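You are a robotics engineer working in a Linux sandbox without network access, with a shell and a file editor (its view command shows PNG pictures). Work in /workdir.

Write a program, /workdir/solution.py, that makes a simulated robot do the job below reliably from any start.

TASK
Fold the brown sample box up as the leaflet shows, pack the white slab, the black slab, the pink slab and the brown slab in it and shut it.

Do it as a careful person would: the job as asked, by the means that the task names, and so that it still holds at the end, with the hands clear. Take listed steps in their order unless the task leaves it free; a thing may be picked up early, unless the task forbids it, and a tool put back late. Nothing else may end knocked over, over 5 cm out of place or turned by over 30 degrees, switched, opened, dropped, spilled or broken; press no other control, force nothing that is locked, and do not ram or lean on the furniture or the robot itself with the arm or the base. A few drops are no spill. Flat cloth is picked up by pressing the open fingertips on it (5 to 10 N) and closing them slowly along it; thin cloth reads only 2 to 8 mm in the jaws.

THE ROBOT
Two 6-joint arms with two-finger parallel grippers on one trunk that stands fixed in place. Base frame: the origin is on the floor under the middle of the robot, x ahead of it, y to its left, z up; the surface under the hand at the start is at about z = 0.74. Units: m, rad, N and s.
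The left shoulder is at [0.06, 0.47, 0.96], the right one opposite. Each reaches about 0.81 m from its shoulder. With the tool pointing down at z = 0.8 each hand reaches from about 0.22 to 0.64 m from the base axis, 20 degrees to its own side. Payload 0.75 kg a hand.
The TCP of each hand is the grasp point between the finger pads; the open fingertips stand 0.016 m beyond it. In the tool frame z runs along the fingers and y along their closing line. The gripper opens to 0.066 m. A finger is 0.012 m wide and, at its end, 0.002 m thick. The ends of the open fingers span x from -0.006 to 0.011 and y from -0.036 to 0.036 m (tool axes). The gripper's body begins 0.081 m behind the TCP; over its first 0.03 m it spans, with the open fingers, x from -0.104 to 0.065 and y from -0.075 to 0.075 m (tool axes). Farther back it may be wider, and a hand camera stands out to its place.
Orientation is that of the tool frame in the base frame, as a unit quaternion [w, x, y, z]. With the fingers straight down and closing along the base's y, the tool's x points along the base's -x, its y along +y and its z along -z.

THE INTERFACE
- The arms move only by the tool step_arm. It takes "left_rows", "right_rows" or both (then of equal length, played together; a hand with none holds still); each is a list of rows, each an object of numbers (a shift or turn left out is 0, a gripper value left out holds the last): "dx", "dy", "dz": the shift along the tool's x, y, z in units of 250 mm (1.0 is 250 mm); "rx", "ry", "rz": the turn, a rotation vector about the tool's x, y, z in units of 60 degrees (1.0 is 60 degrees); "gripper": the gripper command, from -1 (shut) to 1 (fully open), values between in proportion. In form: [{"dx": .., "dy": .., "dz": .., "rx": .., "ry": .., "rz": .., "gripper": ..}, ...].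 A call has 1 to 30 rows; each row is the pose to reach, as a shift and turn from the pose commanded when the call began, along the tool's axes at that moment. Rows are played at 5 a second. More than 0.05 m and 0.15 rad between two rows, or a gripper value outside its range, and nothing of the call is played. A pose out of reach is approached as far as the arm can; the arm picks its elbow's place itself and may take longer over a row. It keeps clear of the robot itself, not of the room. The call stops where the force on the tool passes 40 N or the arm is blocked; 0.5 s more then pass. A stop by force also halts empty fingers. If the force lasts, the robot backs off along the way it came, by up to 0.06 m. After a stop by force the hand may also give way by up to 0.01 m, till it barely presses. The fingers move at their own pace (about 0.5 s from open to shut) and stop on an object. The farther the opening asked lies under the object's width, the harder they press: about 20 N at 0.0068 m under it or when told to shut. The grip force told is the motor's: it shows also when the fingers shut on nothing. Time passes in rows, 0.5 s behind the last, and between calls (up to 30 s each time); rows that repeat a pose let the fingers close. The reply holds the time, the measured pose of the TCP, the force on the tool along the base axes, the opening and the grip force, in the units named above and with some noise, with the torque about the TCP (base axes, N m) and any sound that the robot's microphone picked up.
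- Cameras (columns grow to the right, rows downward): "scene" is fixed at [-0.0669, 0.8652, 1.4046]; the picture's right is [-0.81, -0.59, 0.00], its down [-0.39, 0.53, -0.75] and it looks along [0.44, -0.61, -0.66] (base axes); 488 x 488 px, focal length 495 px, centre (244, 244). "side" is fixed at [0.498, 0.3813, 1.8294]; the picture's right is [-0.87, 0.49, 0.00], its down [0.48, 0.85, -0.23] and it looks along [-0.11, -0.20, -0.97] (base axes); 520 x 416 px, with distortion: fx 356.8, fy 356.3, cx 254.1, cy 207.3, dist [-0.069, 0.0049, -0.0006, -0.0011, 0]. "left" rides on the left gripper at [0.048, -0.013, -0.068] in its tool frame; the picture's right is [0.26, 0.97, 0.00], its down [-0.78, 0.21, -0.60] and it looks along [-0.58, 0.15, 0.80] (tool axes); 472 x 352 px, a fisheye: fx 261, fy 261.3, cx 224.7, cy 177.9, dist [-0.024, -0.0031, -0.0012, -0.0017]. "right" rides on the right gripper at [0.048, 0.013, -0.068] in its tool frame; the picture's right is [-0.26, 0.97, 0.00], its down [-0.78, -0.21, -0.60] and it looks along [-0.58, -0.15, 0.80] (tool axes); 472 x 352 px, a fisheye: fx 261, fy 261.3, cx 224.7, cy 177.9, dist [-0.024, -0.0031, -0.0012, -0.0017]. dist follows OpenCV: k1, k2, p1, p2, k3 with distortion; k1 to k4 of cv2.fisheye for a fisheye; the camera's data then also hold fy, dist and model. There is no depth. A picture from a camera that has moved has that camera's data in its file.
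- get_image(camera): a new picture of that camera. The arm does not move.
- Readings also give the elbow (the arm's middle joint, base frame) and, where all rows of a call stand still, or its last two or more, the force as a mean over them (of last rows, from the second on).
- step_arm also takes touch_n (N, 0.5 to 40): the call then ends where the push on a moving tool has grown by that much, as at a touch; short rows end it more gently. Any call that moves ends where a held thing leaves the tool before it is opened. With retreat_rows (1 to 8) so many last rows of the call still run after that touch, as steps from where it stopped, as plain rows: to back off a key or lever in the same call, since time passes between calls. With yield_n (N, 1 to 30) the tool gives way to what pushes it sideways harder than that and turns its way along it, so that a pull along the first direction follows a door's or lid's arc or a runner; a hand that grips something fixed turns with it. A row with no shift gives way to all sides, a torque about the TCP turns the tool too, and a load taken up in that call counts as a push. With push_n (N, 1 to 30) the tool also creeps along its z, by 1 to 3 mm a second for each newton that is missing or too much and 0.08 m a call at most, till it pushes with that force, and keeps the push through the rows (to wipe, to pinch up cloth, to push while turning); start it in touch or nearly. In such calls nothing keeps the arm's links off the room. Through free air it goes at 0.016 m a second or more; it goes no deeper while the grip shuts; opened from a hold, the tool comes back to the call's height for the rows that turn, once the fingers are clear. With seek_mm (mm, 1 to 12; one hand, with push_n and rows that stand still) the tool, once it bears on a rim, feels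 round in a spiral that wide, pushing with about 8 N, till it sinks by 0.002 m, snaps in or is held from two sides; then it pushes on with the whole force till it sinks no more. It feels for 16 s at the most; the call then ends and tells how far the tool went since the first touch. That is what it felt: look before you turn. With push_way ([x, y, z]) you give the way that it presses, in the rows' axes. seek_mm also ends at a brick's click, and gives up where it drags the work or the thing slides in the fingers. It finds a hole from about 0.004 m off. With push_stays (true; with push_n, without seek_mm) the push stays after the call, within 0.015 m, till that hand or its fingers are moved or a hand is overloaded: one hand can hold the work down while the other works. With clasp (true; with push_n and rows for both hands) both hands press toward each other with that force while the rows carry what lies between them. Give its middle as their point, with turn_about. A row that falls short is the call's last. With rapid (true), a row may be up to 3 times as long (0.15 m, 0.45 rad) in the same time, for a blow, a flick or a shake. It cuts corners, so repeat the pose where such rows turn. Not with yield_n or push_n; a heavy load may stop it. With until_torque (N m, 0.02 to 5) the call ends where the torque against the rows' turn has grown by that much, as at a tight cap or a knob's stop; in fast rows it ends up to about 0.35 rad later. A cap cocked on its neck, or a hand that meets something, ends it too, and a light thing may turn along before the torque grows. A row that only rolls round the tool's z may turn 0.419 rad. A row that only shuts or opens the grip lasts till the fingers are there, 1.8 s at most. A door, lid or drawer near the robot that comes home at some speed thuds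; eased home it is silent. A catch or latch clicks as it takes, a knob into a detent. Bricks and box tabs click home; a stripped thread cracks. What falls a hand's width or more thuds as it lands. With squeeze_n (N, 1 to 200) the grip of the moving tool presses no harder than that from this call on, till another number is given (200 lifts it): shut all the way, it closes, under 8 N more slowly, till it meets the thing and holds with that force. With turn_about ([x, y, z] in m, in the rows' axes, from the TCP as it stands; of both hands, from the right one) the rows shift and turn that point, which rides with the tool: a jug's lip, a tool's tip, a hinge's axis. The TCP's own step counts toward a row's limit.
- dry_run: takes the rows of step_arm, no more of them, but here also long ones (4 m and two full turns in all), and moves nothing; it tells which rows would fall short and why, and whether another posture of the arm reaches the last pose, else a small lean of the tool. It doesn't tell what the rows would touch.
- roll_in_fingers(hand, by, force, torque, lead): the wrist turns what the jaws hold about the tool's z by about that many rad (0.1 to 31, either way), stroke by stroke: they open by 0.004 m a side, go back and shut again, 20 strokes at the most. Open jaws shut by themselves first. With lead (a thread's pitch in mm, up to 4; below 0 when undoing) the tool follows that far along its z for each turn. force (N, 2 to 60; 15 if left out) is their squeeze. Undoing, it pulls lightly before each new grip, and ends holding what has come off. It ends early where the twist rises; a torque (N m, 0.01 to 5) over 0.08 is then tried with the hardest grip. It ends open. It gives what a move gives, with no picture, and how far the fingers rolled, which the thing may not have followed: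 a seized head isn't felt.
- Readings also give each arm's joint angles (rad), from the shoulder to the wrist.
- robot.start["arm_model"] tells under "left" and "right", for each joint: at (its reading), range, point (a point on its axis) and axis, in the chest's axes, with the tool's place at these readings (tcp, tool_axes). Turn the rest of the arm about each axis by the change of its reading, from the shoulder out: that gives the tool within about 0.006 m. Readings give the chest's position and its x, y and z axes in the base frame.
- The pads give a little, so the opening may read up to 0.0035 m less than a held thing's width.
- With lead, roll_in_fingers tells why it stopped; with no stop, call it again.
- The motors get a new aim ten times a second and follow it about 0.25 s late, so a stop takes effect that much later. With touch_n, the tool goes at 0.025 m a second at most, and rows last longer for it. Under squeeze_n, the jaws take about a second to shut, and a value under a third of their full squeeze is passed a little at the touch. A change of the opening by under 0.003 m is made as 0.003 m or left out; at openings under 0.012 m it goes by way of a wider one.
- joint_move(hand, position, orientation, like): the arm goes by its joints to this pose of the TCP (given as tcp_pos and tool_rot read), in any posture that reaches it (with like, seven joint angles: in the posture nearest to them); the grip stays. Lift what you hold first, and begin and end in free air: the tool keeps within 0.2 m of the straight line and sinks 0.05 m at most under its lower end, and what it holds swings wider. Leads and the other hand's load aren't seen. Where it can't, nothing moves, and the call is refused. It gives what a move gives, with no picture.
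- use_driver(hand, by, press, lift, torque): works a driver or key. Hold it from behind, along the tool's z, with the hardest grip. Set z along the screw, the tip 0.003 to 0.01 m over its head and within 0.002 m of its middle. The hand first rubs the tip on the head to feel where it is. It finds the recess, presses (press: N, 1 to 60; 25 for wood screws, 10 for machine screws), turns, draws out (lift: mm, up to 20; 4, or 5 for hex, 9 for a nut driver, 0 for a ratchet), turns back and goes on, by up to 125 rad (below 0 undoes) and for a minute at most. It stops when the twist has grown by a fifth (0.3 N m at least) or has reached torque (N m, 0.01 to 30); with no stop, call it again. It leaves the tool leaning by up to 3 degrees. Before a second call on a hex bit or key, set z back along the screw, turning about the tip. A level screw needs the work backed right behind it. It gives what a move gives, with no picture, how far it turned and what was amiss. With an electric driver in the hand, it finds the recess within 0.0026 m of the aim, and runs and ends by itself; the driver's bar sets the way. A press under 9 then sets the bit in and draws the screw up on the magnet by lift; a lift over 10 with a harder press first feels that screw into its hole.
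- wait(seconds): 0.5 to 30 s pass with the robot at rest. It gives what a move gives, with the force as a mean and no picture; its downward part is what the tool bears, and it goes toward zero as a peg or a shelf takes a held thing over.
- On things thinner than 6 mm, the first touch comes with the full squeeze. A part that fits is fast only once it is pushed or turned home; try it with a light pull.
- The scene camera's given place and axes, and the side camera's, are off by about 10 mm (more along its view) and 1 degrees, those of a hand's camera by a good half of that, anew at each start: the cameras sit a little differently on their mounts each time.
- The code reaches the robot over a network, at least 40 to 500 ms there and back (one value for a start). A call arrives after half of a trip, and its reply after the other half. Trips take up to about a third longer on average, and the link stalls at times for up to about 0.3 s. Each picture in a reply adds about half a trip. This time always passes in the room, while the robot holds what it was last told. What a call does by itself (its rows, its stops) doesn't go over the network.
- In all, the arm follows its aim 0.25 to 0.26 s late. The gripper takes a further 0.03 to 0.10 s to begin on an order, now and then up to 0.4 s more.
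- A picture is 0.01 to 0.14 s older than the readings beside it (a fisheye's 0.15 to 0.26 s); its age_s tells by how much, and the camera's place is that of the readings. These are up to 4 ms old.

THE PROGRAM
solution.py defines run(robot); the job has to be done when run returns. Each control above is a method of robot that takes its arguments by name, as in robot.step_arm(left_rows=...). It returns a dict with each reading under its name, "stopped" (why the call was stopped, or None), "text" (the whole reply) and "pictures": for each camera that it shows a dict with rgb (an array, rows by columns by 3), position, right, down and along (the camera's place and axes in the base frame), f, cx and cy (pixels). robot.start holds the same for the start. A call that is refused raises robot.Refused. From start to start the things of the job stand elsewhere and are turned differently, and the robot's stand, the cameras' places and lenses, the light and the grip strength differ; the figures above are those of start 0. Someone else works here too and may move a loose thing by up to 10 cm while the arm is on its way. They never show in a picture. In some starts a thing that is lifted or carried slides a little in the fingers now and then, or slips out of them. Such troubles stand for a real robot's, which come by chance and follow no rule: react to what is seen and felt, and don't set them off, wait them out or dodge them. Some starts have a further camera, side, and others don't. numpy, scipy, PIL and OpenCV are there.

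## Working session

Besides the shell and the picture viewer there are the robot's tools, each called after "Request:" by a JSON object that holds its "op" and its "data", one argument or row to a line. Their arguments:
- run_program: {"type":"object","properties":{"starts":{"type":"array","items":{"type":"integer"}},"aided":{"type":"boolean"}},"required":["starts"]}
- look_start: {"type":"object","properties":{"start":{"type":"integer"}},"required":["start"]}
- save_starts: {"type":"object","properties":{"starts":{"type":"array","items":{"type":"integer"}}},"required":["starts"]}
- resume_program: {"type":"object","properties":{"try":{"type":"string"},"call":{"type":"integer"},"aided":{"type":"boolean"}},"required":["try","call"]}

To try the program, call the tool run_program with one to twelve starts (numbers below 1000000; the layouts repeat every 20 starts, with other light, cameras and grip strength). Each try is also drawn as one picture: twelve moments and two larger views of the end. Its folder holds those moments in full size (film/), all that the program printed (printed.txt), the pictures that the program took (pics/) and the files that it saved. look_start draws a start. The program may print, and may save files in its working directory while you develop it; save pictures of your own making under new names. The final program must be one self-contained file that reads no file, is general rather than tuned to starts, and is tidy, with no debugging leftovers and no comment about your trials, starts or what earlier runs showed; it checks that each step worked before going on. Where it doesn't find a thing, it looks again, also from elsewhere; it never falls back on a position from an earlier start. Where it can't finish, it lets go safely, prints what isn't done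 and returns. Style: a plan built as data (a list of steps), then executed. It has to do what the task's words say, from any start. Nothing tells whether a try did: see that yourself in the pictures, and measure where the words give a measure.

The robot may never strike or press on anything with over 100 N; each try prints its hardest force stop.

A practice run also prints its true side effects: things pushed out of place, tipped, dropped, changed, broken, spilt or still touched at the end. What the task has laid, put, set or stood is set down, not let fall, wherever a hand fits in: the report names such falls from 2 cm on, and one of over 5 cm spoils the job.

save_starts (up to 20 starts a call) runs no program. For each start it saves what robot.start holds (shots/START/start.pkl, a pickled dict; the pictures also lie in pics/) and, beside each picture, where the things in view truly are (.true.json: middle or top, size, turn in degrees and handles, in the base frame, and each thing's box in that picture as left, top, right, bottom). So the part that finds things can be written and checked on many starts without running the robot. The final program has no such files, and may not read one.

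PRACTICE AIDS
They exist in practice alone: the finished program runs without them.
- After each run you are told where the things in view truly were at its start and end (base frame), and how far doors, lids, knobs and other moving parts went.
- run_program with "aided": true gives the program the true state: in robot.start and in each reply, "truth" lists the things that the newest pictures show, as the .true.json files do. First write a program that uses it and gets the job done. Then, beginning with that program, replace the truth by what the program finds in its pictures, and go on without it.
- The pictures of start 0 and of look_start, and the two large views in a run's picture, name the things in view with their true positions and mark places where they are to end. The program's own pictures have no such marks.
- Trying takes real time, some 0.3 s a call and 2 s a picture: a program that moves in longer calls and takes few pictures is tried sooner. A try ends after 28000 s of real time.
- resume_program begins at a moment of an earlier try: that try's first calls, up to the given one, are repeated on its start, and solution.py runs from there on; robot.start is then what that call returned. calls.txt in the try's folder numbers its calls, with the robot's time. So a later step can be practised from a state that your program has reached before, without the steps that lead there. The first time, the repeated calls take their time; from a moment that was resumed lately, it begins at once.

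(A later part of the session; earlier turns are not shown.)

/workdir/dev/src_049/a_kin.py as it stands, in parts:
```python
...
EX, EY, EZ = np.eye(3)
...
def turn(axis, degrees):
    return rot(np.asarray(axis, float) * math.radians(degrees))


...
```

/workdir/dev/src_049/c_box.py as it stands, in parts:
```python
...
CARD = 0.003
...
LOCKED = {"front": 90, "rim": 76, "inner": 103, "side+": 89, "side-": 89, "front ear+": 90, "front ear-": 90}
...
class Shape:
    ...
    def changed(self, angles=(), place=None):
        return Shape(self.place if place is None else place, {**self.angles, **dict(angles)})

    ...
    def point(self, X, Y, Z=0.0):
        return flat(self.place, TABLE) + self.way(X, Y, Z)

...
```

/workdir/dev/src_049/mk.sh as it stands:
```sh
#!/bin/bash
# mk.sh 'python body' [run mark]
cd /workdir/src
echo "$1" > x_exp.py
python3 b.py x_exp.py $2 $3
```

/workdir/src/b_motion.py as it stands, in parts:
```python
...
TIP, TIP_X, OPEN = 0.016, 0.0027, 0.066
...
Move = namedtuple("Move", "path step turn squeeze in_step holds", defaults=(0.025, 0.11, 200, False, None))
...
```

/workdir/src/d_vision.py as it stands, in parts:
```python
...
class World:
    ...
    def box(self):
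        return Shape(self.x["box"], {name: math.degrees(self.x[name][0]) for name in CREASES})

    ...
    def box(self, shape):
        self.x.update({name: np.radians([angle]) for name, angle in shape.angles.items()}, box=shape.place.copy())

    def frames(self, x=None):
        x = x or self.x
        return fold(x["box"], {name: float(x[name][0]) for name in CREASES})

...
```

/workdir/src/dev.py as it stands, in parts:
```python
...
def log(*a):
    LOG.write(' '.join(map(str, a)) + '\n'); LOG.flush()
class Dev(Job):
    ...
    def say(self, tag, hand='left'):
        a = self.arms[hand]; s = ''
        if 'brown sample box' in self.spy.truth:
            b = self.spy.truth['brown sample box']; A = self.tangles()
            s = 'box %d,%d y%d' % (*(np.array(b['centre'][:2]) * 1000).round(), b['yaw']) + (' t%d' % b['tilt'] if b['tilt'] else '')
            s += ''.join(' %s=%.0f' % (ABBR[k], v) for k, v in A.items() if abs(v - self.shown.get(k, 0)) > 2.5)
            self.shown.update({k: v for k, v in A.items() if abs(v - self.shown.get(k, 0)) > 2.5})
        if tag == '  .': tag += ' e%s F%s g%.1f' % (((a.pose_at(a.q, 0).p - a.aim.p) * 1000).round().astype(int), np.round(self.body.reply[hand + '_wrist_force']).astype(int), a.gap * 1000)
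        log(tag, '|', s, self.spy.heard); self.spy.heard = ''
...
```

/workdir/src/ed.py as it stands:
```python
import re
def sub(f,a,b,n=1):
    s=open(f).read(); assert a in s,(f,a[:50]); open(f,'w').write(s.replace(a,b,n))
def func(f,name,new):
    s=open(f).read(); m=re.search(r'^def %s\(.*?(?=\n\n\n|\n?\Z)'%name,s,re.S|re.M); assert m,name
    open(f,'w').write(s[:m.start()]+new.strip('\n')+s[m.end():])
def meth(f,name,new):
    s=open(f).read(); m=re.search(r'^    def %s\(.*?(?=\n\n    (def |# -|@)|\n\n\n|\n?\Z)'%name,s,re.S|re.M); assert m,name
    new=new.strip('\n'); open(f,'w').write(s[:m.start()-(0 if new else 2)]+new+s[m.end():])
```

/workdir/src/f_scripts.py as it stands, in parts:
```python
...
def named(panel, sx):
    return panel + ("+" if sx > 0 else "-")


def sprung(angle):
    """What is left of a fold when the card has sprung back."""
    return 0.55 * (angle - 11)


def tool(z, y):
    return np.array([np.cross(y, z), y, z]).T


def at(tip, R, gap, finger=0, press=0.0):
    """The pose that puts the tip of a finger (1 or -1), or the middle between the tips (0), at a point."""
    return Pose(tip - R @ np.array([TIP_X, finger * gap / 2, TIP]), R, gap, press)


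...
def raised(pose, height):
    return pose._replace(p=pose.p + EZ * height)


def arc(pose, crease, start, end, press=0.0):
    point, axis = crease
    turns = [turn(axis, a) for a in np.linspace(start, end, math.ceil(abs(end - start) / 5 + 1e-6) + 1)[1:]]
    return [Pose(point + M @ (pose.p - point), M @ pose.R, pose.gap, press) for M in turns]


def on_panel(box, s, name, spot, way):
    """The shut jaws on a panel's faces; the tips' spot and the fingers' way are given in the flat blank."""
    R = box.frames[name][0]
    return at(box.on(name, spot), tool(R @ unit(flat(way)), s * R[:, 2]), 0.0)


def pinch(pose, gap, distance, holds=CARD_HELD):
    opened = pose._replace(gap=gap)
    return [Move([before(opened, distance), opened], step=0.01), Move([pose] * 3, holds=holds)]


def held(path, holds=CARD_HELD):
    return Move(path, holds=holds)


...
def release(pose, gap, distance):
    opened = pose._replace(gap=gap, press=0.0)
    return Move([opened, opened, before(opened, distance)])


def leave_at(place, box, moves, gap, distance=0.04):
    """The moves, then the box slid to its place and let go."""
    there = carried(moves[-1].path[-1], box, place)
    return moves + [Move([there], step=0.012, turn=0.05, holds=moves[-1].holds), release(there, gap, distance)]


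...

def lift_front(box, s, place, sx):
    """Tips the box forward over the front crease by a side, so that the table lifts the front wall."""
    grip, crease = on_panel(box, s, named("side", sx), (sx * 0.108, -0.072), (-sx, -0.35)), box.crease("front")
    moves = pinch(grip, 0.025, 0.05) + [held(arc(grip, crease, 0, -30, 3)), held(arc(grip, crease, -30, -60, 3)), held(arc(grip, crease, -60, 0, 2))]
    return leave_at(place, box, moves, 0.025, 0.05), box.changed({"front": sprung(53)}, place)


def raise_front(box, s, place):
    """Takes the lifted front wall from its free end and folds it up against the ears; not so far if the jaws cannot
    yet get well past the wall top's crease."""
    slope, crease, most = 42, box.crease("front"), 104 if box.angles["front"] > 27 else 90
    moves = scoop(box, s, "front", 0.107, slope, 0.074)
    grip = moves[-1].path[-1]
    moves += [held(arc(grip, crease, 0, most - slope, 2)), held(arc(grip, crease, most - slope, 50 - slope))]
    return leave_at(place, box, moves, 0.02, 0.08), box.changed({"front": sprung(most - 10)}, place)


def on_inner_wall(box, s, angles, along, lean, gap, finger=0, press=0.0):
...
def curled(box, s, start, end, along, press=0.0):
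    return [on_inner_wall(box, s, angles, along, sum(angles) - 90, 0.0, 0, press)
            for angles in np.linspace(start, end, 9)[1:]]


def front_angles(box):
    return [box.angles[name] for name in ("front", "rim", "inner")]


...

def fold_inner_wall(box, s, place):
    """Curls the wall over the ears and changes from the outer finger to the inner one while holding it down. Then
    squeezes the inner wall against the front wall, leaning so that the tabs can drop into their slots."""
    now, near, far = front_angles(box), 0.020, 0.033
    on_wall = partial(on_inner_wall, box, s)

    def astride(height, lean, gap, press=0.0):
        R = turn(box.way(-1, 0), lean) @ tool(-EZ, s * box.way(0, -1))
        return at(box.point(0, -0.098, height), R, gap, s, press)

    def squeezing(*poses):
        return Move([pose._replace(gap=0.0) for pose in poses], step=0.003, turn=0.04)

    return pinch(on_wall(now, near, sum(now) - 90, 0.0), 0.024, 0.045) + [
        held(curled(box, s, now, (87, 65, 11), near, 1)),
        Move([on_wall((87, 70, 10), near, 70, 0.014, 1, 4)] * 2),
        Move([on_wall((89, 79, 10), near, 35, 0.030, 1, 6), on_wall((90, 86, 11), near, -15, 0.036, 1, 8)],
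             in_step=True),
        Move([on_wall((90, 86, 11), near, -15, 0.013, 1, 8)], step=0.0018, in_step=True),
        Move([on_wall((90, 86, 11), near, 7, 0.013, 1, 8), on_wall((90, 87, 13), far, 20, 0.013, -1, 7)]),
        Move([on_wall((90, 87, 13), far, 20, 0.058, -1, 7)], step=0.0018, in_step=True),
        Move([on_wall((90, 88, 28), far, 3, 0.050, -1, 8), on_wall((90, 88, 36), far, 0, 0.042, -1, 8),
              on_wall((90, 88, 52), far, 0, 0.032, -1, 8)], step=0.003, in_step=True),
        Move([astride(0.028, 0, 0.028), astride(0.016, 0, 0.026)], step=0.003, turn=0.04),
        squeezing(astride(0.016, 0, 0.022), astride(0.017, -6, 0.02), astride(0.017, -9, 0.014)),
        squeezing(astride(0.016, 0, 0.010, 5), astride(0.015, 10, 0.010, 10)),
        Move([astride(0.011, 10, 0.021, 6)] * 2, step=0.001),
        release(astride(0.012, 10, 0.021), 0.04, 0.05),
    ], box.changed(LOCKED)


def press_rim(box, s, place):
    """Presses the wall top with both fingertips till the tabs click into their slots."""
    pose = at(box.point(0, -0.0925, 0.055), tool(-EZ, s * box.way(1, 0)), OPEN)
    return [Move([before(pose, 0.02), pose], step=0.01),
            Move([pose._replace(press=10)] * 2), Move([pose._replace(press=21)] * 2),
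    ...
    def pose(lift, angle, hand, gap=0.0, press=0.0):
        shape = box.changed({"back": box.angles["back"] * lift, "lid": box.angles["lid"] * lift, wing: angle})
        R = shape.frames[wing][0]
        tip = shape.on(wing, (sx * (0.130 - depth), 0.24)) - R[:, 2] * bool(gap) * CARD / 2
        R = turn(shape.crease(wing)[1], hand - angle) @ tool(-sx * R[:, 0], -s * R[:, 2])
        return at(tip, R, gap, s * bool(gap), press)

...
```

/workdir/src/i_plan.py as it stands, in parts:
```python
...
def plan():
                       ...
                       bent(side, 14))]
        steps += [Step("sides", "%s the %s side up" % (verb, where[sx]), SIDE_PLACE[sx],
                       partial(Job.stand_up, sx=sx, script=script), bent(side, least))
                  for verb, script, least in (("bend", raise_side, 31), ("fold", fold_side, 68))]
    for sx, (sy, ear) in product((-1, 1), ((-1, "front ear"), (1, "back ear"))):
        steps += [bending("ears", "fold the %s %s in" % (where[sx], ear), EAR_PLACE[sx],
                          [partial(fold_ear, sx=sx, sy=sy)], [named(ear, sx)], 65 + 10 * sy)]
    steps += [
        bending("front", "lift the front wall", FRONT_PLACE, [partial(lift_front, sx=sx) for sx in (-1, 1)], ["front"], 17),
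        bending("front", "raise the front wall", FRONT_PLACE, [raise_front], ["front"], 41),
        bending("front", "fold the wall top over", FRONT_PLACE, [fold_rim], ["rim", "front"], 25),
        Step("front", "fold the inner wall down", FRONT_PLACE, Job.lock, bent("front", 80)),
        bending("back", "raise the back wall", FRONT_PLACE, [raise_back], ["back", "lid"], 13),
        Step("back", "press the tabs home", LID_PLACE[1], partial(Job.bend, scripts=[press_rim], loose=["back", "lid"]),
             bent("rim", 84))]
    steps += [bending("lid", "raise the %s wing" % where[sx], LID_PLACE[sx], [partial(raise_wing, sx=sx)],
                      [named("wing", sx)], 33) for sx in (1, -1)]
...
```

```bash
cd /workdir/runs; for r in 051_start0 051_start7; do echo $r; awk '/== lift the front wall/{p=1} /== fold the wall top/{p=0} p' $r/log.txt | grep -v standoff | cut -c1-150 | head -42; done; echo; awk '/== lift the front wall/{p=1} p' 051_start4/log.txt | grep -v standoff| cut -c1-150 | head -16
```

```text
051_start0
== lift the front wall (mark 312, 679 s)
  . e[1 2 0] F[5 0 4] g25.1 | box 377,335 y5 
  . e[ 1  2 -1] F[ 8 -1  8] g2.1 | box 378,335 y5 
  . e[1 0 1] F[15 -4 -4] g2.1 | box 365,344 y-1 
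  . e[-1 -1 -2] F[-4  0 -6] g20.2 | box 364,344 y-1 
  survey#37 q0.94  d[0 1 0]  | box 364,344 y-1 
  . e[-2  0  2] F[ 1 -4  4] g25.1 | box 364,344 y-1 
  . e[-1  0  1] F[0 0 6] g2.1 | box 364,344 y-1 
  . e[ 1 -2  0] F[-3 10 16] g2.3 | box 359,311 y3 t53 S+=70 FE-=86 FE+=74 F=53 B=-3 
  . e[ 0 -1  0] F[-8  9  4] g2.1 | box 355,351 y3 FE-=64 FE+=64 F=23 B=-0 
  . e[ 1 -2  1] F[ 8 -8 -6] g2.0 | box 357,356 y3 
  . e[-1  0 -1] F[-1  2 -8] g20.0 | box 357,357 y2 
  survey#39 q0.94 F22 d[-1  1  1]  | box 357,357 y2 
== raise the front wall (mark 348, 738 s)
  . e[-1 -4  3] F[ 10 -18  -6] g35.9 | box 357,357 y2 
  . e[-1  0 -1] F[ 10 -15  -8] g2.6 | box 356,362 y2 t1 S-=75 F=32 R=6 
  . e[-1  0 -2] F[10 -8 -4] g3.5 | box 356,382 y2 t1 S-=68 FE-=76 FE+=77 F=60 R=14 I=7 
  . e[1 2 0] F[-9 13  4] g2.6 | box 356,365 y3 t2 FE-=64 FE+=64 F=39 R=6 I=3 
  . e[ 0  1 -1] F[  9 -12  -7] g2.6 | box 363,356 y-2 t2 
  . e[ 2  0 -1] F[-11  15   2] g19.6 | box 363,356 y-2 F=26 R=1 
  survey#41 q0.92 F25 d[0 1 0]  | box 363,356 y-2 
== raise the front wall (mark 367, 779 s)
  . e[ 0 -4  3] F[  8 -17  -3] g34.5 | box 363,356 y-2 
  . e[-1  0 -1] F[  7 -11  -6] g3.1 | box 362,359 y-2 F=36 
  . e[-1 -2  1] F[ 8 -8  1] g3.5 | box 363,364 y-2 FE-=83 FE+=84 F=76 R=9 
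  . e[ 1 -1  0] F[-9 12  4] g2.3 | box 362,357 y-1 FE-=68 FE+=69 F=47 R=2 
  . e[1 0 0] F[-9 11  4] g2.3 | box 363,353 y-2 
  . e[2 0 0] F[-9 16  1] g20.4 | box 363,353 y-2 FE-=64 FE+=64 F=35 
  survey#43 q0.91 F35 d[0 1 0]  | box 363,353 y-2 
== raise the front wall (mark 386, 823 s)
  . e[ 0 -1  1] F[ 10 -13  -8] g23.8 | box 363,353 y-2 
  . e[ 1 -2  0] F[  8 -11  -7] g2.2 | box 364,352 y-2 F=40 
  . e[ 2 -2  3] F[ 9 -6  0] g3.1 | box 365,355 y-2 FE-=106 FE+=109 F=97 
  . e[1 0 1] F[-8 12  6] g2.1 | box 364,354 y-2 FE-=68 FE+=70 F=49 
  . e[2 1 1] F[-8 12  6] g2.1 | box 364,353 y-2 
  . e[ 0 -1 -2] F[-10  14   2] g20.2 | box 364,353 y-2 F=46 
  survey#45 q0.92 F47 d[0 0 0] FE+-4 | box 364,353 y-2 
051_start7

== lift the front wall (mark 314, 703 s)
  . e[1 1 1] F[5 0 6] g25.5 | box 368,326 y4 
  . e[0 1 1] F[ 8 -3 10] g1.9 | box 369,326 y4 
  . e[ 0 -1  1] F[17 -5 -6] g1.9 | box 355,339 y-3 
  . e[-1  0  0] F[-3  0 -8] g20.0 | box 355,340 y-3 
  survey#37 q0.95  d[-1  0 -1]  | box 355,340 y-3 
  . e[-1 -1  0] F[ 3 -3  6] g25.5 | box 355,340 y-3 
  . e[-1 -1  0] F[-6  2  5] g1.9 | box 355,340 y-3 
  . e[ 1 -1  0] F[-12  16  13] g2.2 | box 441,354 y-46 t33 S+=54 FE+=48 F=31 B=-4 
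  . e[0 0 0] F[-13   9   3] g2.2 | box 440,375 y-43 t1 S+=82 FE+=30 F=7 B=1 
  . e[3 1 0] F[16 -8 -4] g2.2 | box 440,374 y-42 t1 
  . e[ 0  0 -1] F[-2  2 -9] g20.0 | box 440,374 y-43 FE+=50 
  survey#39 q0.26 F70 d[-79 -29  37] F+63 S+-5 FE++24 FE--8 | box 440,374 y-43 
  find#40 [-5.1 -5.3 -0.4] | box 440,374 y-43 
  survey#41 q0.93 F9 d[ 0 -1  0] FE++8 | box 440,374 y-43 
== lift the front wall (mark 363, 791 s)
```

```bash
cd /workdir/src; export PYTHONPATH=/workdir/src
cat > /tmp/e1.py <<'EOF'
from ed import *
func('f_scripts.py','lift_front','''
def lift_front(box, s, place, sx):
    """Tips the box forward over the front crease by a front ear, so that the table lifts the front wall. Once the
    wall's spring holds the box against turning, the side and the ear are squared to make room for the wall."""
    side, ear, crease = named("side", sx), named("front ear", sx), box.crease("front")
    way = box.frames[ear][0].T @ -EZ

    def tipped(angle, press):
        square = np.interp(angle, (0, 14, 28, 42), (0, 0.12, 0.65, 1))
        shape = box.changed({name: box.angles[name] + square * (most - box.angles[name])
                             for name, most in ((side, 90), (ear, 92))})
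        return arc(on_panel(shape, s, ear, (sx * 0.112, -0.116), way), crease, 0, -angle, press)[-1]

    moves = pinch(tipped(0, 0), 0.025, 0.04) + [held([tipped(angle, 5) for angle in range(0, 29, 4)]), held([tipped(angle, 5) for angle in range(32, 57, 4)]),
                                                held([tipped(angle, 4) for angle in range(52, -1, -4)])]
    return leave_at(place, box, moves, 0.02), box.changed({"front": sprung(53)}, place)
''')
EOF
python3 /tmp/e1.py && sed -i 's/\[partial(lift_front, sx=sx) for sx in (-1, 1)\]/[partial(lift_front, sx=sx) for sx in EARS]/' i_plan.py && ./mk.sh "UNTIL='lift the front wall'; TRIES=1; EARS=(1,)" 051_start4 314
```

```text
051_start4 call 314
```

Request:
{"op": "resume_program", "data": {
  "try": "051_start4",
  "call": 314,
  "aided": true
}}

```text
start 4: the program ran to its end; ended at 649 s after 38 calls; force stops 0; side effects: none; picture: runs/058_start4/film.png
truly, at the start (base frame, m): brown sample box middle [0.288, 0.194, 0.741], turned -6.0 degrees; white slab middle [0.42, -0.112, 0.759], turned 173.0 degrees; brown sample box inside top [0.288, 0.196, 0.743], turned -6.0 degrees; black slab middle [0.331, -0.098, 0.759], turned 168.0 degrees; pink slab middle [0.404, -0.216, 0.759], turned 170.0 degrees; brown slab middle [0.315, -0.202, 0.759], turned 175.0 degrees; sample job board middle [0.368, -0.157, 0.744], turned 171.0 degrees; brown sample box front wall middle [0.276, 0.073, 0.741], turned to -0.0 degrees (shut 90.0, open 0.0); brown sample box right front ear middle [0.393, 0.061, 0.741], turned to -0.0 degrees (shut 90.0, open 0.0); brown sample box right side middle [0.405, 0.183, 0.741], turned to 0.0 degrees (shut 90.0, open 0.0); brown sample box wall top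 middle [0.273, 0.044, 0.741], turned to -0.0 degrees (shut 90.0, open 0.0); brown sample box inner wall middle [0.27, 0.016, 0.741], turned to 0.0 degrees (shut 90.0, open 0.0); brown sample box left front ear middle [0.16, 0.084, 0.741], turned to -0.0 degrees (shut 90.0, open 0.0); brown sample box left side middle [0.172, 0.206, 0.741], turned to -0.0 degrees (shut 90.0, open 0.0); brown sample box back wall middle [0.3, 0.316, 0.741], turned to -0.0 degrees (shut 90.0, open 0.0); brown sample box right back ear middle [0.417, 0.304, 0.741], turned to 0.0 degrees (shut 90.0, open 0.0)
truly, at the end (base frame, m): brown sample box middle [0.356, 0.342, 0.742], turned -5.0 degrees; white slab middle [0.42, -0.112, 0.759], turned 173.0 degrees; brown sample box inside top [0.356, 0.344, 0.743], turned -5.0 degrees; black slab middle [0.331, -0.098, 0.759], turned 168.0 degrees; pink slab middle [0.404, -0.216, 0.759], turned 170.0 degrees; brown slab middle [0.315, -0.202, 0.759], turned 175.0 degrees; brown sample box right front ear middle [0.418, 0.231, 0.772], turned to 64.9 degrees (shut 90.0, open 0.0); brown sample box inner wall middle [0.342, 0.17, 0.775], turned to -0.0 degrees (shut 90.0, open 0.0); brown sample box wall top middle [0.344, 0.196, 0.763], turned to 0.0 degrees (shut 90.0, open 0.0); brown sample box front wall middle [0.346, 0.223, 0.752], turned to 23.6 degrees (shut 90.0, open 0.0); brown sample box right side middle [0.453, 0.334, 0.767], turned to 77.8 degrees (shut 90.0, open 0.0); brown sample box left front ear middle [0.27, 0.243, 0.775], turned to 64.0 degrees (shut 90.0, open 0.0); brown sample box right back ear middle [0.434, 0.433, 0.772], turned to 81.8 degrees (shut 90.0, open 0.0); brown sample box left side middle [0.255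, 0.351, 0.765], turned to 66.7 degrees (shut 90.0, open 0.0); brown sample box left back ear middle [0.289, 0.445, 0.776], turned to 82.7 degrees (shut 90.0, open 0.0); brown sample box back wall middle [0.367, 0.464, 0.742], turned to -0.0 degrees (shut 90.0, open 0.0)
truly, parts that move: brown sample box front wall turns from 90 (shut) to 0 (open) degrees: -0 at the start, -0 to 54.3 on the way, 23.6 at the end; brown sample box right front ear turns from 90 (shut) to 0 (open) degrees: -0 at the start, -0 to 88.7 on the way, 64.9 at the end; brown sample box right side turns from 90 (shut) to 0 (open) degrees: 0 at the start, 0 to 87.4 on the way, 77.8 at the end; brown sample box wall top turns from 90 (shut) to 0 (open) degrees: -0 at the start, -0 to -0 on the way, 0 at the end; brown sample box inner wall turns from 90 (shut) to 0 (open) degrees: 0 at the start, 0 to 0 on the way, -0 at the end; brown sample box left front ear turns from 90 (shut) to 0 (open) degrees: -0 at the start, -0 to 72 on the way, 64 at the end; brown sample box left side turns from 90 (shut) to 0 (open) degrees: -0 at the start, -0 to 72.4 on the way, 66.7 at the end; brown sample box back wall turns from 90 (shut) to 0 (open) degrees: -0 at the start, -2.6 to -0 on the way, -0 at the end
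DONE 352 calls 58 s
```

```bash
cd /workdir/runs; cat $(ls -d 0*_start* | tail -1)/log.txt | grep -v standoff | cut -c1-170
```

```text
== lift the front wall (mark 314, 0 s)
  . e[1 0 2] F[ 4 -1  6] g25.5 | box 368,326 y4 
  . e[0 1 0] F[5 0 8] g1.9 | box 369,326 y4 
  . e[ 1 -1  1] F[17 -4 -6] g1.9 | box 355,339 y-3 
  . e[ 0 -1  0] F[-3  0 -8] g20.0 | box 355,339 y-3 
  survey#2 q0.94  d[ 0  1 -1]  | box 355,339 y-3 
  . e[ 0 -1  1] F[ 3 -4  5] g25.5 | box 355,339 y-3 
  . e[-1  0 -1] F[-1  0  7] g1.9 | box 355,339 y-3 
  . e[0 0 0] F[-12  13  13] g2.2 | box 355,330 y-4 t25 S+=84 FE+=80 F=25 B=-3 
  . e[0 0 0] F[-9 15 15] g2.2 | box 353,299 y-4 t54 S-=67 S+=87 FE-=72 FE+=89 F=54 
  . e[0 0 0] F[ 14 -11   0] g1.9 | box 358,341 y-5 S+=78 FE-=64 FE+=64 F=24 B=-0 
  . e[1 0 0] F[15 -8 -5] g1.9 | box 356,342 y-5 
  . e[-1  1 -1] F[-2  2 -9] g20.0 | box 356,342 y-5 
  survey#4 q0.94 F22 d[0 1 0]  | box 356,342 y-5 
end | box 356,342 y-5 
```

```bash
cd /workdir/runs; awk '/== fold the wall top/{p=1} p' 051_start0/log.txt | grep -v standoff | cut -c1-170 | head -40; ls ../dev/*.py | tr '\n' ' '; grep -l "click" -r */printed.txt | head
```

```text
== fold the wall top over (mark 405, 858 s)
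  . e[ 1 -4  1] F[ 3 -6  2] g20.0 | box 364,353 y-2 
  . e[ 1 -3  1] F[-1 -1  4] g2.1 | box 364,353 y-2 FE-=65 FE+=66 
  . e[ 1 -3  4] F[ 8 -7 -2] g2.2 | box 364,356 y-2 FE-=85 FE+=85 F=80 R=9 I=9 
  . e[ 3 -1  3] F[-8  1 15] g2.7 | box 364,356 y-2 FE-=102 FE+=99 R=59 I=16 
  . e[ 0  0 -1] F[-9  8  3] g2.1 | box 359,357 y-1 S+=73 FE-=66 FE+=68 F=41 R=37 I=7 
  . e[ 1 -1 -2] F[-2  2 -8] g20.2 | box 360,358 y-1 R=28 I=3 
  survey#47 q0.92 R39 F43 d[-1  0  0] R+11 I-13 | box 360,358 y-1 
== fold the inner wall down (mark 424, 901 s)
  . e[ 0 -3  0] F[ 3 -4  4] g23.8 | box 360,358 y-1 
  . e[ 0 -3 -1] F[-2  1  4] g2.0 | box 359,357 y-1 
  . e[2 0 3] F[-7  0 13] g2.3 | box 361,360 y-2 S-=72 FE-=108 FE+=105 F=82 R=60 I=17 
  . e[1 1 2] F[5 3 2] g16.5 | box 361,360 y-2 F=87 I=14 
  . e[2 2 4] F[-9 11 20] g33.5 | box 361,360 y-2 S-=84 S+=85 FE-=122 FE+=117 F=92 R=73 
  . e[3 2 0] F[-8 11 16] g11.4 | box 360,361 y-2 S-=92 S+=90 FE-=115 FE+=106 R=86 I=11 
  . e[ 1  1 -1] F[5 0 9] g12.9 | box 359,361 y-2 FE-=102 FE+=90 F=88 R=90 
  . e[-1  3 -2] F[-3  3 -6] g58.0 | box 358,360 y-3 FE-=89 R=93 
  . e[-1  1 -4] F[-9  6  0] g30.9 | box 357,358 y-2 R=97 I=45 
  . e[ 5 -3  7] F[-5  4  7] g26.4 | box 361,355 y-1 I=54 
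  . e[ 4 -2  6] F[-10  10   4] g18.7 | box 360,352 y-1 t1 I=64 
  . e[ 5 -1 10] F[ 4 -3 13] g22.1 | box 361,350 y-1 F=90 R=90 I=70 
  . e[ 5 -5  9] F[ 2 -4 19] g25.0 | box 361,351 y-1 
  . e[ 3 -3  3] F[ -2   0 -10] g41.9 | box 362,350 y-1 t8 S-=89 F=87 R=81 I=58 
  survey#49 q0.19 F68 R100 I16 d[ 18 -97  42] F+20 R+43 I-21 S+-12 FE+-10 S--7 FE--6 BE-+5 | box 347,450 y-44 S-=76 S+=80 FE-=75 FE+=78 F=48 R=56 I=38 
  find#50 [ 1.8 -2.2  0.4] | box 347,450 y-44 
  survey#51 q0.90 F47 R58 I35 d[1 1 0] S+-5 | box 347,450 y-44 
== fold the inner wall down (mark 465, 995 s)
  . e[0 0 0] F[ 4 -2  5] g25.6 | box 347,450 y-44 
  . e[0 1 0] F[ 5 -2  4] g2.0 | box 346,451 y-44 S+=75 FE+=74 
  . e[ 0  1 -1] F[-15   4   3] g2.1 | box 364,352 y-3 F=45 
  . e[1 0 1] F[-3  1 -7] g20.2 | box 364,352 y-3 
  survey#53 q0.94  d[0 0 0]  | box 364,352 y-3 
  . e[-1  1  0] F[-9  3  6] g23.8 | box 364,352 y-3 
  . e[ 0 -1 -1] F[-5  3  4] g2.0 | box 364,352 y-3 FE-=72 
  . e[-1 -1  0] F[-8 -1  6] g2.1 | box 365,370 y-4 S-=72 FE-=96 FE+=96 F=66 
  . e[ 0 -1  4] F[6 3 2] g16.5 | box 365,371 y-4 S+=72 FE-=85 FE+=85 F=60 
  . e[  1 -10  11] F[-14   5  29] g34.5 | box 365,371 y-4 FE-=80 FE+=80 F=55 I=41 
  . e[ 1 -6 10] F[-10   3  27] g19.4 | box 365,371 y-4 S-=77 S+=77 FE-=83 FE+=83 
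  . e[ 2 -4  8] F[-3 -2 27] g15.0 | box 365,371 y-4 FE-=87 FE+=86 R=59 I=44 
  . e[-2  2  0] F[-6  2 -1] g57.8 | box 365,371 y-4 FE-=75 FE+=78 F=48 R=57 I=38 
../dev/all.py ../dev/armerr.py ../dev/armfit.py ../dev/b.py ../dev/cam.py ../dev/chroma.py ../dev/dry.py ../dev/exp.py ../dev/exp_a.py ../dev/exp_b.py ../dev/exp_c.py ../dev/exp_d.py ../dev/exp_e.py ../dev/exp_f.py ../dev/exp_fric.py ../dev/exp_g.py ../dev/explib.py ../dev/fingfit.py ../dev/kin.py ../dev/lg.py ../dev/m.py ../dev/motion.py ../dev/motion_old.py ../dev/outline.py ../dev/prim.py ../dev/t_cal.py ../dev/t_fold.py ../dev/t_start.py ../dev/t_top.py ../dev/vis0.py ../dev/vision.py 027_start11/printed.txt
029_start11/printed.txt
034_start11/printed.txt
```

```bash
cd /workdir/src; export PYTHONPATH=/workdir/src
cat > /tmp/e1.py <<'EOF'
from ed import *
sub('i_plan.py','for sx in EARS','for sx in (-1, 1)')
sub('f_scripts.py','''[held([tipped(angle, 5) for angle in range(0, 29, 4)]), held([tipped(angle, 5) for angle in range(32, 57, 4)]),
''','''[held([tipped(angle, 5) for angle in range(0, 57, 4)]),
''')
func('f_scripts.py','fold_inner_wall','''
def fold_inner_wall(box, s, place):
    """Curls the wall over the ears and changes from the outer finger to the inner one while holding it down. That
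    one swings the inner wall down, and the jaws squeeze it against the front wall. Leaning one way lifts its tabs
    over the floor; leaning the other way pushes them into their slots."""
    now, near, far = front_angles(box), 0.025, 0.038
    on_wall = partial(on_inner_wall, box, s)

    def swung(angle, clear, press):
        gap = 0.0083 + far * math.cos(math.radians(angle)) + CARD / 2 * math.sin(math.radians(angle)) + clear
        return on_wall((90, 88, angle + 2), far, 0, gap, -1, press)

    def astride(height, lean, gap, press=0.0):
        R = turn(box.way(-1, 0), lean) @ tool(-EZ, s * box.way(0, -1))
        return at(box.point(0, -0.098, height), R, gap, s, press)

    def squeezing(*poses):
        return Move([pose._replace(gap=0.0) for pose in poses], step=0.003, turn=0.04)

    return pinch(on_wall(now, near, sum(now) - 90, 0.0), 0.024, 0.045) + [
        held(curled(box, s, now, (87, 65, 11), near, 1)),
        Move([on_wall((87, 70, 10), near, 70, 0.014, 1, 4)] * 2),
        Move([on_wall((89, 79, 10), near, 35, 0.030, 1, 6), on_wall((90, 86, 11), near, -15, 0.036, 1, 8)],
             in_step=True),
        Move([on_wall((90, 86, 11), near, -15, 0.013, 1, 8)], step=0.0018, in_step=True),
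        Move([on_wall((90, 86, 11), near, 7, 0.013, 1, 8), on_wall((90, 87, 13), far, 20, 0.013, -1, 7)]),
        Move([on_wall((90, 87, 13), far, 20, 0.060, -1, 7)], step=0.0018, in_step=True),
        Move([swung(26, 0.011, 7), swung(38, 0.006, 7), swung(50, 0.003, 7)], step=0.003, in_step=True),
        Move([swung(59, 0.002, 7), swung(68, 0.001, 6)], step=0.003, in_step=True),
        squeezing(astride(0.0175, 0, 0.022), astride(0.0175, -5, 0.02), astride(0.0175, -9, 0.014)),
        squeezing(astride(0.016, 0, 0.010, 5), astride(0.015, 10, 0.010, 10)),
        Move([astride(0.011, 10, 0.021, 6)] * 2, step=0.001),
        release(astride(0.012, 10, 0.021), 0.04, 0.05),
    ], box.changed(LOCKED)
''')
EOF
python3 /tmp/e1.py && ./mk.sh "UNTIL='fold the inner wall down'; TRIES=1" 051_start0 424; cat > /workdir/lg.sh <<'EOF'
#!/bin/bash
# lg.sh [run] [from title]
cd /workdir/runs; r=$(ls -d *${1:-_start}* | tail -1); echo $r
awk -v t="${2:-==}" 'index($0,t){p=1} p' $r/log.txt | grep -v "standoff.*True" | cut -c1-170
EOF
chmod +x /workdir/lg.sh
```

```text
051_start0 call 424
```

Request:
{"op": "resume_program", "data": {
  "try": "051_start0",
  "call": 424,
  "aided": true
}}

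```text
start 0: the program ran to its end; ended at 815 s after 43 calls; force stops 4, the hardest at 52 N; side effects: none; picture: runs/059_start0/film.png
truly, at the start (base frame, m): brown sample box middle [0.43, 0.306, 0.741], turned 2.0 degrees; white slab middle [0.488, -0.065, 0.759], turned -152.0 degrees; brown sample box inside top [0.43, 0.307, 0.743], turned 2.0 degrees; black slab middle [0.407, -0.104, 0.759], turned -157.0 degrees; pink slab middle [0.534, -0.159, 0.759], turned -155.0 degrees; brown slab middle [0.453, -0.198, 0.759], turned -150.0 degrees; brown sample box left front ear middle [0.317, 0.18, 0.741], turned to -0.0 degrees (shut 90.0, open 0.0); sample job board middle [0.47, -0.131, 0.744], turned -154.0 degrees; brown sample box wall top middle [0.435, 0.155, 0.741], turned to -0.0 degrees (shut 90.0, open 0.0); brown sample box front wall middle [0.434, 0.184, 0.741], turned to -0.0 degrees (shut 90.0, open 0.0); brown sample box inner wall middle [0.435, 0.126, 0.741], turned to 0.0 degrees (shut 90.0, open 0.0); brown sample box left side middle [0.313, 0.302, 0.741], turned to 0.0 degrees (shut 90.0, open 0.0); brown sample box right front ear middle [0.551, 0.187, 0.741], turned to -0.0 degrees (shut 90.0, open 0.0); brown sample box left back ear middle [0.309, 0.424, 0.741], turned to 0.0 degrees (shut 90.0, open 0.0); brown sample box right side middle [0.547, 0.31, 0.741], turned to 0.0 degrees (shut 90.0, open 0.0); brown sample box back wall middle [0.426, 0.428, 0.741], turned to -0.0 degrees (shut 90.0, open 0.0)
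truly, at the end (base frame, m): brown sample box middle [0.336, 0.449, 0.742], turned -46.0 degrees; white slab middle [0.488, -0.065, 0.759], turned -152.0 degrees; brown sample box inside top [0.338, 0.45, 0.743], turned -46.0 degrees; black slab middle [0.407, -0.104, 0.759], turned -157.0 degrees; pink slab middle [0.534, -0.159, 0.759], turned -155.0 degrees; brown slab middle [0.453, -0.198, 0.759], turned -150.0 degrees; brown sample box right side middle [0.404, 0.38, 0.767], turned to 79.8 degrees (shut 90.0, open 0.0); brown sample box right front ear middle [0.313, 0.331, 0.772], turned to 78.0 degrees (shut 90.0, open 0.0); brown sample box inner wall middle [0.258, 0.372, 0.801], turned to 39.3 degrees (shut 90.0, open 0.0); brown sample box wall top middle [0.243, 0.358, 0.783], turned to 56.3 degrees (shut 90.0, open 0.0); brown sample box right back ear middle [0.454, 0.469, 0.772], turned to 80.6 degrees (shut 90.0, open 0.0); brown sample box front wall middle [0.255, 0.369, 0.76], turned to 47.6 degrees (shut 90.0, open 0.0); brown sample box left front ear middle [0.215, 0.428, 0.773], turned to 74.7 degrees (shut 90.0, open 0.0); brown sample box left side middle [0.268, 0.519, 0.766], turned to 75.9 degrees (shut 90.0, open 0.0); brown sample box back wall middle [0.424, 0.534, 0.742], turned to 0.0 degrees (shut 90.0, open 0.0); brown sample box left back ear middle [0.357, 0.567, 0.773], turned to 81.0 degrees (shut 90.0, open 0.0)
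truly, parts that move: brown sample box left front ear turns from 90 (shut) to 0 (open) degrees: -0 at the start, -1.3 to 127.3 on the way, 74.7 at the end; brown sample box wall top turns from 90 (shut) to 0 (open) degrees: -0 at the start, -0 to 97.3 on the way, 56.3 at the end; brown sample box front wall turns from 90 (shut) to 0 (open) degrees: -0 at the start, -0.1 to 96.7 on the way, 47.6 at the end; brown sample box inner wall turns from 90 (shut) to 0 (open) degrees: 0 at the start, 0 to 72.8 on the way, 39.3 at the end; brown sample box left side turns from 90 (shut) to 0 (open) degrees: 0 at the start, 0 to 91.5 on the way, 75.9 at the end; brown sample box right front ear turns from 90 (shut) to 0 (open) degrees: -0 at the start, -2.1 to 127.7 on the way, 78 at the end; brown sample box left back ear turns from 90 (shut) to 0 (open) degrees: 0 at the start, -1.3 to 159.6 on the way, 81 at the end; brown sample box right side turns from 90 (shut) to 0 (open) degrees: 0 at the start, 0 to 124.7 on the way, 79.8 at the end
STOPPED could not fold the inner wall down
467 calls 101 s
```

```bash
/workdir/lg.sh
```

```text
059_start0
== fold the inner wall down (mark 424, 0 s)
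  . e[ 1 -3  0] F[ 3 -3  4] g23.8 | box 360,358 y-1 
  . e[ 1 -4 -2] F[ 3 -5  4] g2.1 | box 360,357 y-1 
  . e[0 0 2] F[-10   2  14] g2.2 | box 359,361 y-2 FE-=107 FE+=104 F=82 R=61 I=18 
  . e[1 1 1] F[6 2 1] g16.3 | box 359,362 y-2 S-=74 S+=76 FE-=110 FE+=107 F=88 I=15 
  . e[3 1 1] F[-7  9 15] g34.5 | box 359,361 y-2 S-=90 S+=89 FE-=120 FE+=111 F=91 R=80 
  . e[2 4 0] F[-10  12  16] g14.3 | box 358,363 y-2 FE-=116 FE+=90 R=84 
  . e[ 1  1 -2] F[ 5 -2  7] g12.5 | box 357,361 y-3 FE-=96 R=90 
  . e[-2  3 -3] F[ 1  0 -3] g60.3 | box 356,356 y-3 FE-=89 F=86 I=12 
  STOP@436 stopped in row 14 (left hand): the held thing left the tool; the commanded pose is now the measured one
  . e[-3  1 -5] F[ 2 -3  2] g35.7 | box 356,356 y-2 R=97 I=44 
  STOP@438 stopped in row 5 (left hand): the held thing left the tool; the commanded pose is now the measured one
  . e[1 0 1] F[-10   8   4] g25.6 | box 358,356 y-1 I=58 
  . e[ 1 -2  5] F[-10   8   2] g19.6 | box 358,351 y-1 t1 I=66 
  . e[ 3 -1  7] F[ 7 -5  8] g23.0 | box 359,350 y-1 F=90 R=89 I=72 
  . e[ 3 -6  8] F[ 1 -5 19] g25.0 | box 359,350 y-1 
  . e[ 3 -4  6] F[-3  1 -8] g42.0 | box 360,350 y-1 t8 F=87 R=79 I=59 
  survey#2 q0.16 F7 R78 I102 d[ 23 -94  45] F-41 R+22 I+63 S++11 FE++17 S-+14 FE-+15 BE-+4 | box 336,449 y-46 S-=76 S+=80 FE-=75 FE+=78 F=48 R=56 I=39 
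  find#3 [ 2.2 -1.2  2.6] | box 336,449 y-46 
  survey#4 q0.88 F46 R62 I32 d[1 0 1] R+6 I-7 S+-6 FE+-5 | box 336,449 y-46 
end | box 336,449 y-46 
```

```bash
cd /workdir/runs; for r in 027_start11 029_start11 034_start11; do echo $r; grep -n -B12 -A2 "click" $r/printed.txt | cut -c1-190 | head -24; done; grep -l click */log.txt
```

```text
027_start11
1-low      e[1 2 6] r[-0.4 -0.5  0.1] F[ 2  0 10] g26.4/2 | box 360,360,741 y0 t0 S-=90 FE-=90 FW=89 WT=97 IW=54 
2-sq       e[1 2 6] r[-0.3 -0.3 -0. ] F[-11   9   9] g19.6/33 | box 360,361,741 y0 t0 S-=90 FE-=90 FW=89 WT=95 IW=65 
3-roll     e[0 1 4] r[-0.1 -0.2  0.2] F[-5  6  5] g14.0/33 | box 358,361,741 y0 t0 S-=89 FE-=90 FW=89 WT=77 IW=93 
4-roll     e[-1  1  4] r[-0.2 -0.1  0.2] F[-9  8  3] g12.0/33 | box 357,362,749 y0 t4 S-=89 FE-=90 FW=89 WT=72 IW=101 
5-roll     e[-2  1  3] r[-0.5 -0.   0.5] F[-8  9  3] g11.8/33 | box 356,361,758 y1 t10 S-=89 FE-=90 FW=89 WT=72 IW=102 
6-back     e[-1  2  4] r[ 0.2  0.1 -0.1] F[ 8 -8 -2] g11.4/33 | box 358,359,742 y0 t0 S-=89 FE-=90 FW=89 WT=71 IW=103 
7-back     e[-1  2  6] r[-0.1 -0.1  0. ] F[ 4 -3  0] g8.2/33 | box 357,360,742 y0 t0 S-=88 FE-=90 FW=90 WT=74 IW=106 
8:over     e[0 1 6] r[ 0.1 -0.2 -0.6] F[ 7 -5  9] g9.4/33 | box 357,360,741 y0 t0 S-=89 FE-=90 FW=90 WT=80 IW=100 ['heard: click, click']
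9-back     e[-1  2  4] r[-0.3  0.   0.1] F[-10   8  14] g8.4/33 | box 357,360,742 y0 t0 S-=89 FE-=90 FW=90 WT=80 IW=100 
10-off      e[-2  1  2] r[-0.  -0.1 -0.1] F[-1  2 -8] g50.0/0 | box 357,360,742 y0 t0 S-=89 FE-=90 FW=90 WT=80 IW=99 
029_start11
1:rim      e[-1 -1  0] r[ 0.1 -0.2 -0.2] F[-8  8 21] g65.0/0 | box 379,218,741 y1 t0 WT=83 IW=96 BW=25 ['heard: click, click']
2-rim      e[-1  0 -2] r[ 0.2 -0.2 -0.3] F[-3  2 32] g64.8/0 | box 379,218,741 y1 t0 WT=90 IW=89 BW=24 
3-off      e[-1  0 -5] r[ 0.4  0.2 -0.3] F[ 1  0 -8] g65.6/0 | box 379,218,741 y1 t0 WT=91 IW=89 BW=24 
034_start11
15-rim q0.90 d[ 0.2  0.6 -0.5] | box 356,363 y-1 S+=74 R=44 
16-  . e[0 0 0] F[ 2 -1  5] g24.0 | box 356,363 y-1 
17-  . e[ 0  1 -2] F[-3  2  4] g1.8 | box 356,365 y-1 
18-  . e[4 0 1] F[-8 -1  8] g1.8 | box 360,368 y0 t1 S-=76 FE-=103 FE+=105 F=80 R=71 I=9 
19-  . e[5 1 2] F[ 8  1 -1] g15.2 | box 360,371 y0 FE-=95 FE+=96 F=76 
20-  . e[ 4 -3  6] F[-6  7 19] g36.2 | box 359,372 y0 S-=82 S+=82 FE-=102 FE+=105 R=85 
21-  . e[ 3 -1  4] F[-8  9 17] g12.0 | box 358,374 y0 S-=85 S+=85 R=90 
22-  . e[1 2 3] F[ 2  4 20] g12.6 | box 357,374 y0 S-=91 S+=91 FE-=108 FE+=111 R=94 
23-  . e[2 2 3] F[-6  4  0] g58.2 | box 357,374 y-1 FE-=89 FE+=90 
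24-  . e[ 0  1 -3] F[-1  2  7] g32.2 | box 356,365 y-1 F=88 R=85 I=57 
25-  . e[ 2 -2  4] F[-7  5  9] g26.4 | box 357,363 y-1 I=67 
26-  . e[2 0 1] F[-8  8  3] g10.4 | box 357,366 y-1 t3 R=70 I=107 B=-2 
27:  . e[1 1 2] F[11 -7  8] g9.4 | box 357,365 y-1 F=90 R=79 I=101 heard: click, click
28-  . e[1 1 0] F[-7  6  3] g8.4 | box 356,365 y-1 
29-  . e[ 0  0 -2] F[ 0  2 -9] g40.4 | box 357,365 y-1 
```

```bash
cd /workdir/runs; for r in 048_start11 048_start4 049_start11 049_start2 050_start11 050_start2; do echo $r; awk '/== fold the inner wall/{p++} p==1' $r/log.txt | grep -v standoff | cut -c1-150 | tail -n +8 | head -11; done
```

```text
048_start11
  . e[1 3 7] F[ 1  4 22] g13.0 | box 360,342 y-1 I=14 
  . e[2 3 7] F[-8  8  8] g58.0 | box 360,342 y-1 S-=86 S+=86 R=76 I=11 
  . e[0 0 0] F[ 4 -4  8] g42.6 | box 363,336 y-1 S-=91 S+=92 FE-=127 FE+=128 R=82 
  . e[ 2 -2  5] F[ -1   0 -10] g52.6 | box 364,346 y-1 S-=76 S+=74 FE-=86 FE+=87 F=61 R=46 I=1 
  find#40 [3.5 6.5 1.5] | box 364,346 y-1 
  survey#41 q0.92 F60 R38 I10 d[0 2 0] R-8 I+9 | box 364,346 y-1 
  FAILED stopped in row 9 (left hand): the force on the tool passed its limit at 40 N (the readings are from after the stop); the commanded pose is no
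048_start4
  . e[2 0 3] F[ 3 -2 20] g12.6 | box 353,347 y-4 FE+=114 I=10 
  . e[2 3 2] F[-7  4  3] g57.3 | box 353,349 y-4 
  . e[0 0 0] F[ 1 -2  4] g51.4 | box 356,345 y-4 FE-=110 R=90 I=12 
  . e[3 0 3] F[-2  0 -9] g61.4 | box 358,364 y-4 S-=74 S+=73 FE-=83 FE+=83 BE+=81 F=47 R=53 I=1 
  find#47 [-4.  -1.9 -1.9] | box 358,364 y-4 
  survey#48 q0.92 F46 R46 I10 d[0 2 0] R-6 I+9 | box 358,364 y-4 
  FAILED stopped in row 8 (left hand): the force on the tool passed its limit at 40 N (the readings are from after the stop); the commanded pose is no
049_start11
  . e[ 3 -1  5] F[ 4 -1 18] g12.0 | box 366,344 y-2 S-=87 S+=87 F=91 R=75 I=16 
  . e[3 1 4] F[-6  4  1] g57.6 | box 366,347 y-3 R=80 
  . e[0 0 0] F[-1  0  6] g43.0 | box 367,339 y-3 S-=92 S+=91 I=20 
  . e[ 3 -2  5] F[ 0  0 -9] g53.0 | box 372,386 y-3 S-=75 S+=78 FE-=81 FE+=82 F=63 R=48 I=7 
  find#51 [ 3.1 -1.1  1.6] | box 372,386 y-3 FE-=77 FE+=79 F=54 R=46 
  survey#52 q0.89 F55 R30 I24 d[0 1 0] R-15 I+17 FE-+20 | box 372,386 y-3 
  FAILED stopped in row 10 (left hand): the force on the tool passed its limit at 40 N (the readings are from after the stop); the commanded pose is n
049_start2
  . e[1 1 1] F[ 0  0 13] g12.0 | box 363,351 y-4 
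  . e[1 1 2] F[-3  3 -1] g57.9 | box 364,352 y-4 FE-=106 FE+=103 
  . e[0 0 0] F[ 0 -2  5] g52.2 | box 366,350 y-4 R=87 I=20 
  . e[ 4 -3  6] F[-1  2 -8] g62.4 | box 370,365 y-3 S-=74 S+=76 FE-=74 FE+=75 F=46 R=53 I=7 
  find#52 [ 2.3  2.1 -1.9] | box 370,365 y-3 
  survey#53 q0.93 F46 R49 I12 d[ 0  1 -1] I+5 FE++6 | box 370,365 y-3 
  FAILED stopped in row 10 (left hand): the force on the tool passed its limit at 40 N (the readings are from after the stop); the commanded pose is n
050_start11
  . e[-4  1 -6] F[-8  7  2] g35.0 | box 358,446 y-2 FE-=85 F=33 R=55 I=2 
  . e[-5  1 -7] F[-7  6  3] g13.0 | box 358,448 y-2 
  . e[-3  1 -5] F[ 3 -2  6] g13.0 | box 359,453 y-2 F=36 
  . e[-4  4 -6] F[ 2  0 -8] g58.0 | box 359,453 y-2 
  . e[-5  4 -6] F[-6  5  6] g32.0 | box 359,450 y-2 F=25 
  . e[1 0 1] F[-5  4  7] g26.0 | box 361,444 y-2 F=18 
  . e[ 0  2 -1] F[-8  8  3] g2.0 | box 359,429 y-1 R=63 
  . e[-2  0 -3] F[10 -7 -1] g2.0 | box 361,428 y-3 F=10 R=86 
  . e[-2  0 -4] F[ 3 -4  7] g21.6 | box 359,439 y-2 F=1 R=74 
  . e[ 0 -1  0] F[ -1   0 -10] g40.0 | box 359,447 y-2 F=14 R=54 
  survey#35 q0.55 F78 R49 I77 d[  1 -54   0] F+64 R-6 I+75 S++5 S-+14 BE-+6 | box 359,447 y-2 
050_start2
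  . e[-3 -1 -6] F[-8  7  1] g34.8 | box 362,450 y-4 S-=76 FE-=81 F=30 R=56 I=2 
  . e[-4  1 -6] F[-8  6  2] g12.6 | box 362,452 y-4 R=53 
  . e[-3  3 -5] F[ 2 -2  4] g12.9 | box 363,459 y-4 F=36 
  . e[-4  3 -5] F[ 2  0 -7] g58.5 | box 363,459 y-4 
  . e[-5  2 -7] F[-7  5  5] g31.8 | box 362,452 y-4 F=23 
  . e[ 2 -2  2] F[0 0 6] g24.9 | box 365,447 y-3 F=17 
  . e[1 1 1] F[-8  8  4] g2.1 | box 361,433 y-2 R=62 
  . e[-2  2 -3] F[11 -6  0] g2.1 | box 360,433 y-3 F=9 R=88 
  . e[-4  0 -4] F[-5 -1  8] g21.3 | box 359,446 y-3 F=0 R=72 
  . e[ 0 -1  0] F[-2  0 -8] g39.9 | box 359,453 y-3 F=14 R=53 
  survey#44 q0.46 F54 R28 I33 d[ -1 -68   0] F+40 R-25 I+32 FE++6 S-+14 FE-+8 | box 359,453 y-3 
```

```bash
cd /workdir/src; export PYTHONPATH=/workdir/src
cat > /tmp/e1.py <<'EOF'
from ed import *
sub('f_scripts.py','''        Move([swung(26, 0.011, 7), swung(38, 0.006, 7), swung(50, 0.003, 7)], step=0.003, in_step=True),
        Move([swung(59, 0.002, 7), swung(68, 0.001, 6)], step=0.003, in_step=True),
        squeezing(astride(0.0175, 0, 0.022), astride(0.0175, -5, 0.02), astride(0.0175, -9, 0.014)),
        squeezing(astride(0.016, 0, 0.010, 5), astride(0.015, 10, 0.010, 10)),
        Move([astride(0.011, 10, 0.021, 6)] * 2, step=0.001),
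        release(astride(0.012, 10, 0.021), 0.04, 0.05),
''','''        Move([swung(26, 0.011, 6), swung(38, 0.006, 6), swung(50, 0.003, 6), swung(60, 0.002, 5)], step=0.003,
             in_step=True),
        squeezing(*[astride(0.0205, 2, gap, 2) for gap in (0.026, 0.022, 0.020, 0.020)]),
        squeezing(astride(0.0205, -4, 0.018, 2)),
        squeezing(astride(0.0205, -9, 0.014, 2)),
        squeezing(astride(0.020, 0, 0.010, 5), astride(0.019, 10, 0.010, 10)),
        Move([astride(0.015, 10, 0.021, 6)] * 2, step=0.001),
        release(raised(astride(0.016, 10, 0.021), 0.003), OPEN, 0.05),
''')
sub('dev.py',"""round(self.body.reply[hand + '_wrist_force']).astype(int), a.gap * 1000)""","""round(self.body.reply[hand + '_wrist_force']).astype(int), a.gap * 1000) + ('/%d' % g if (g := self.body.reply[hand + '_grasp_force']) > 3 else '')""")
EOF
python3 /tmp/e1.py && ./mk.sh "UNTIL='fold the inner wall down'; TRIES=1" 051_start0 424
```

```text
051_start0 call 424
```

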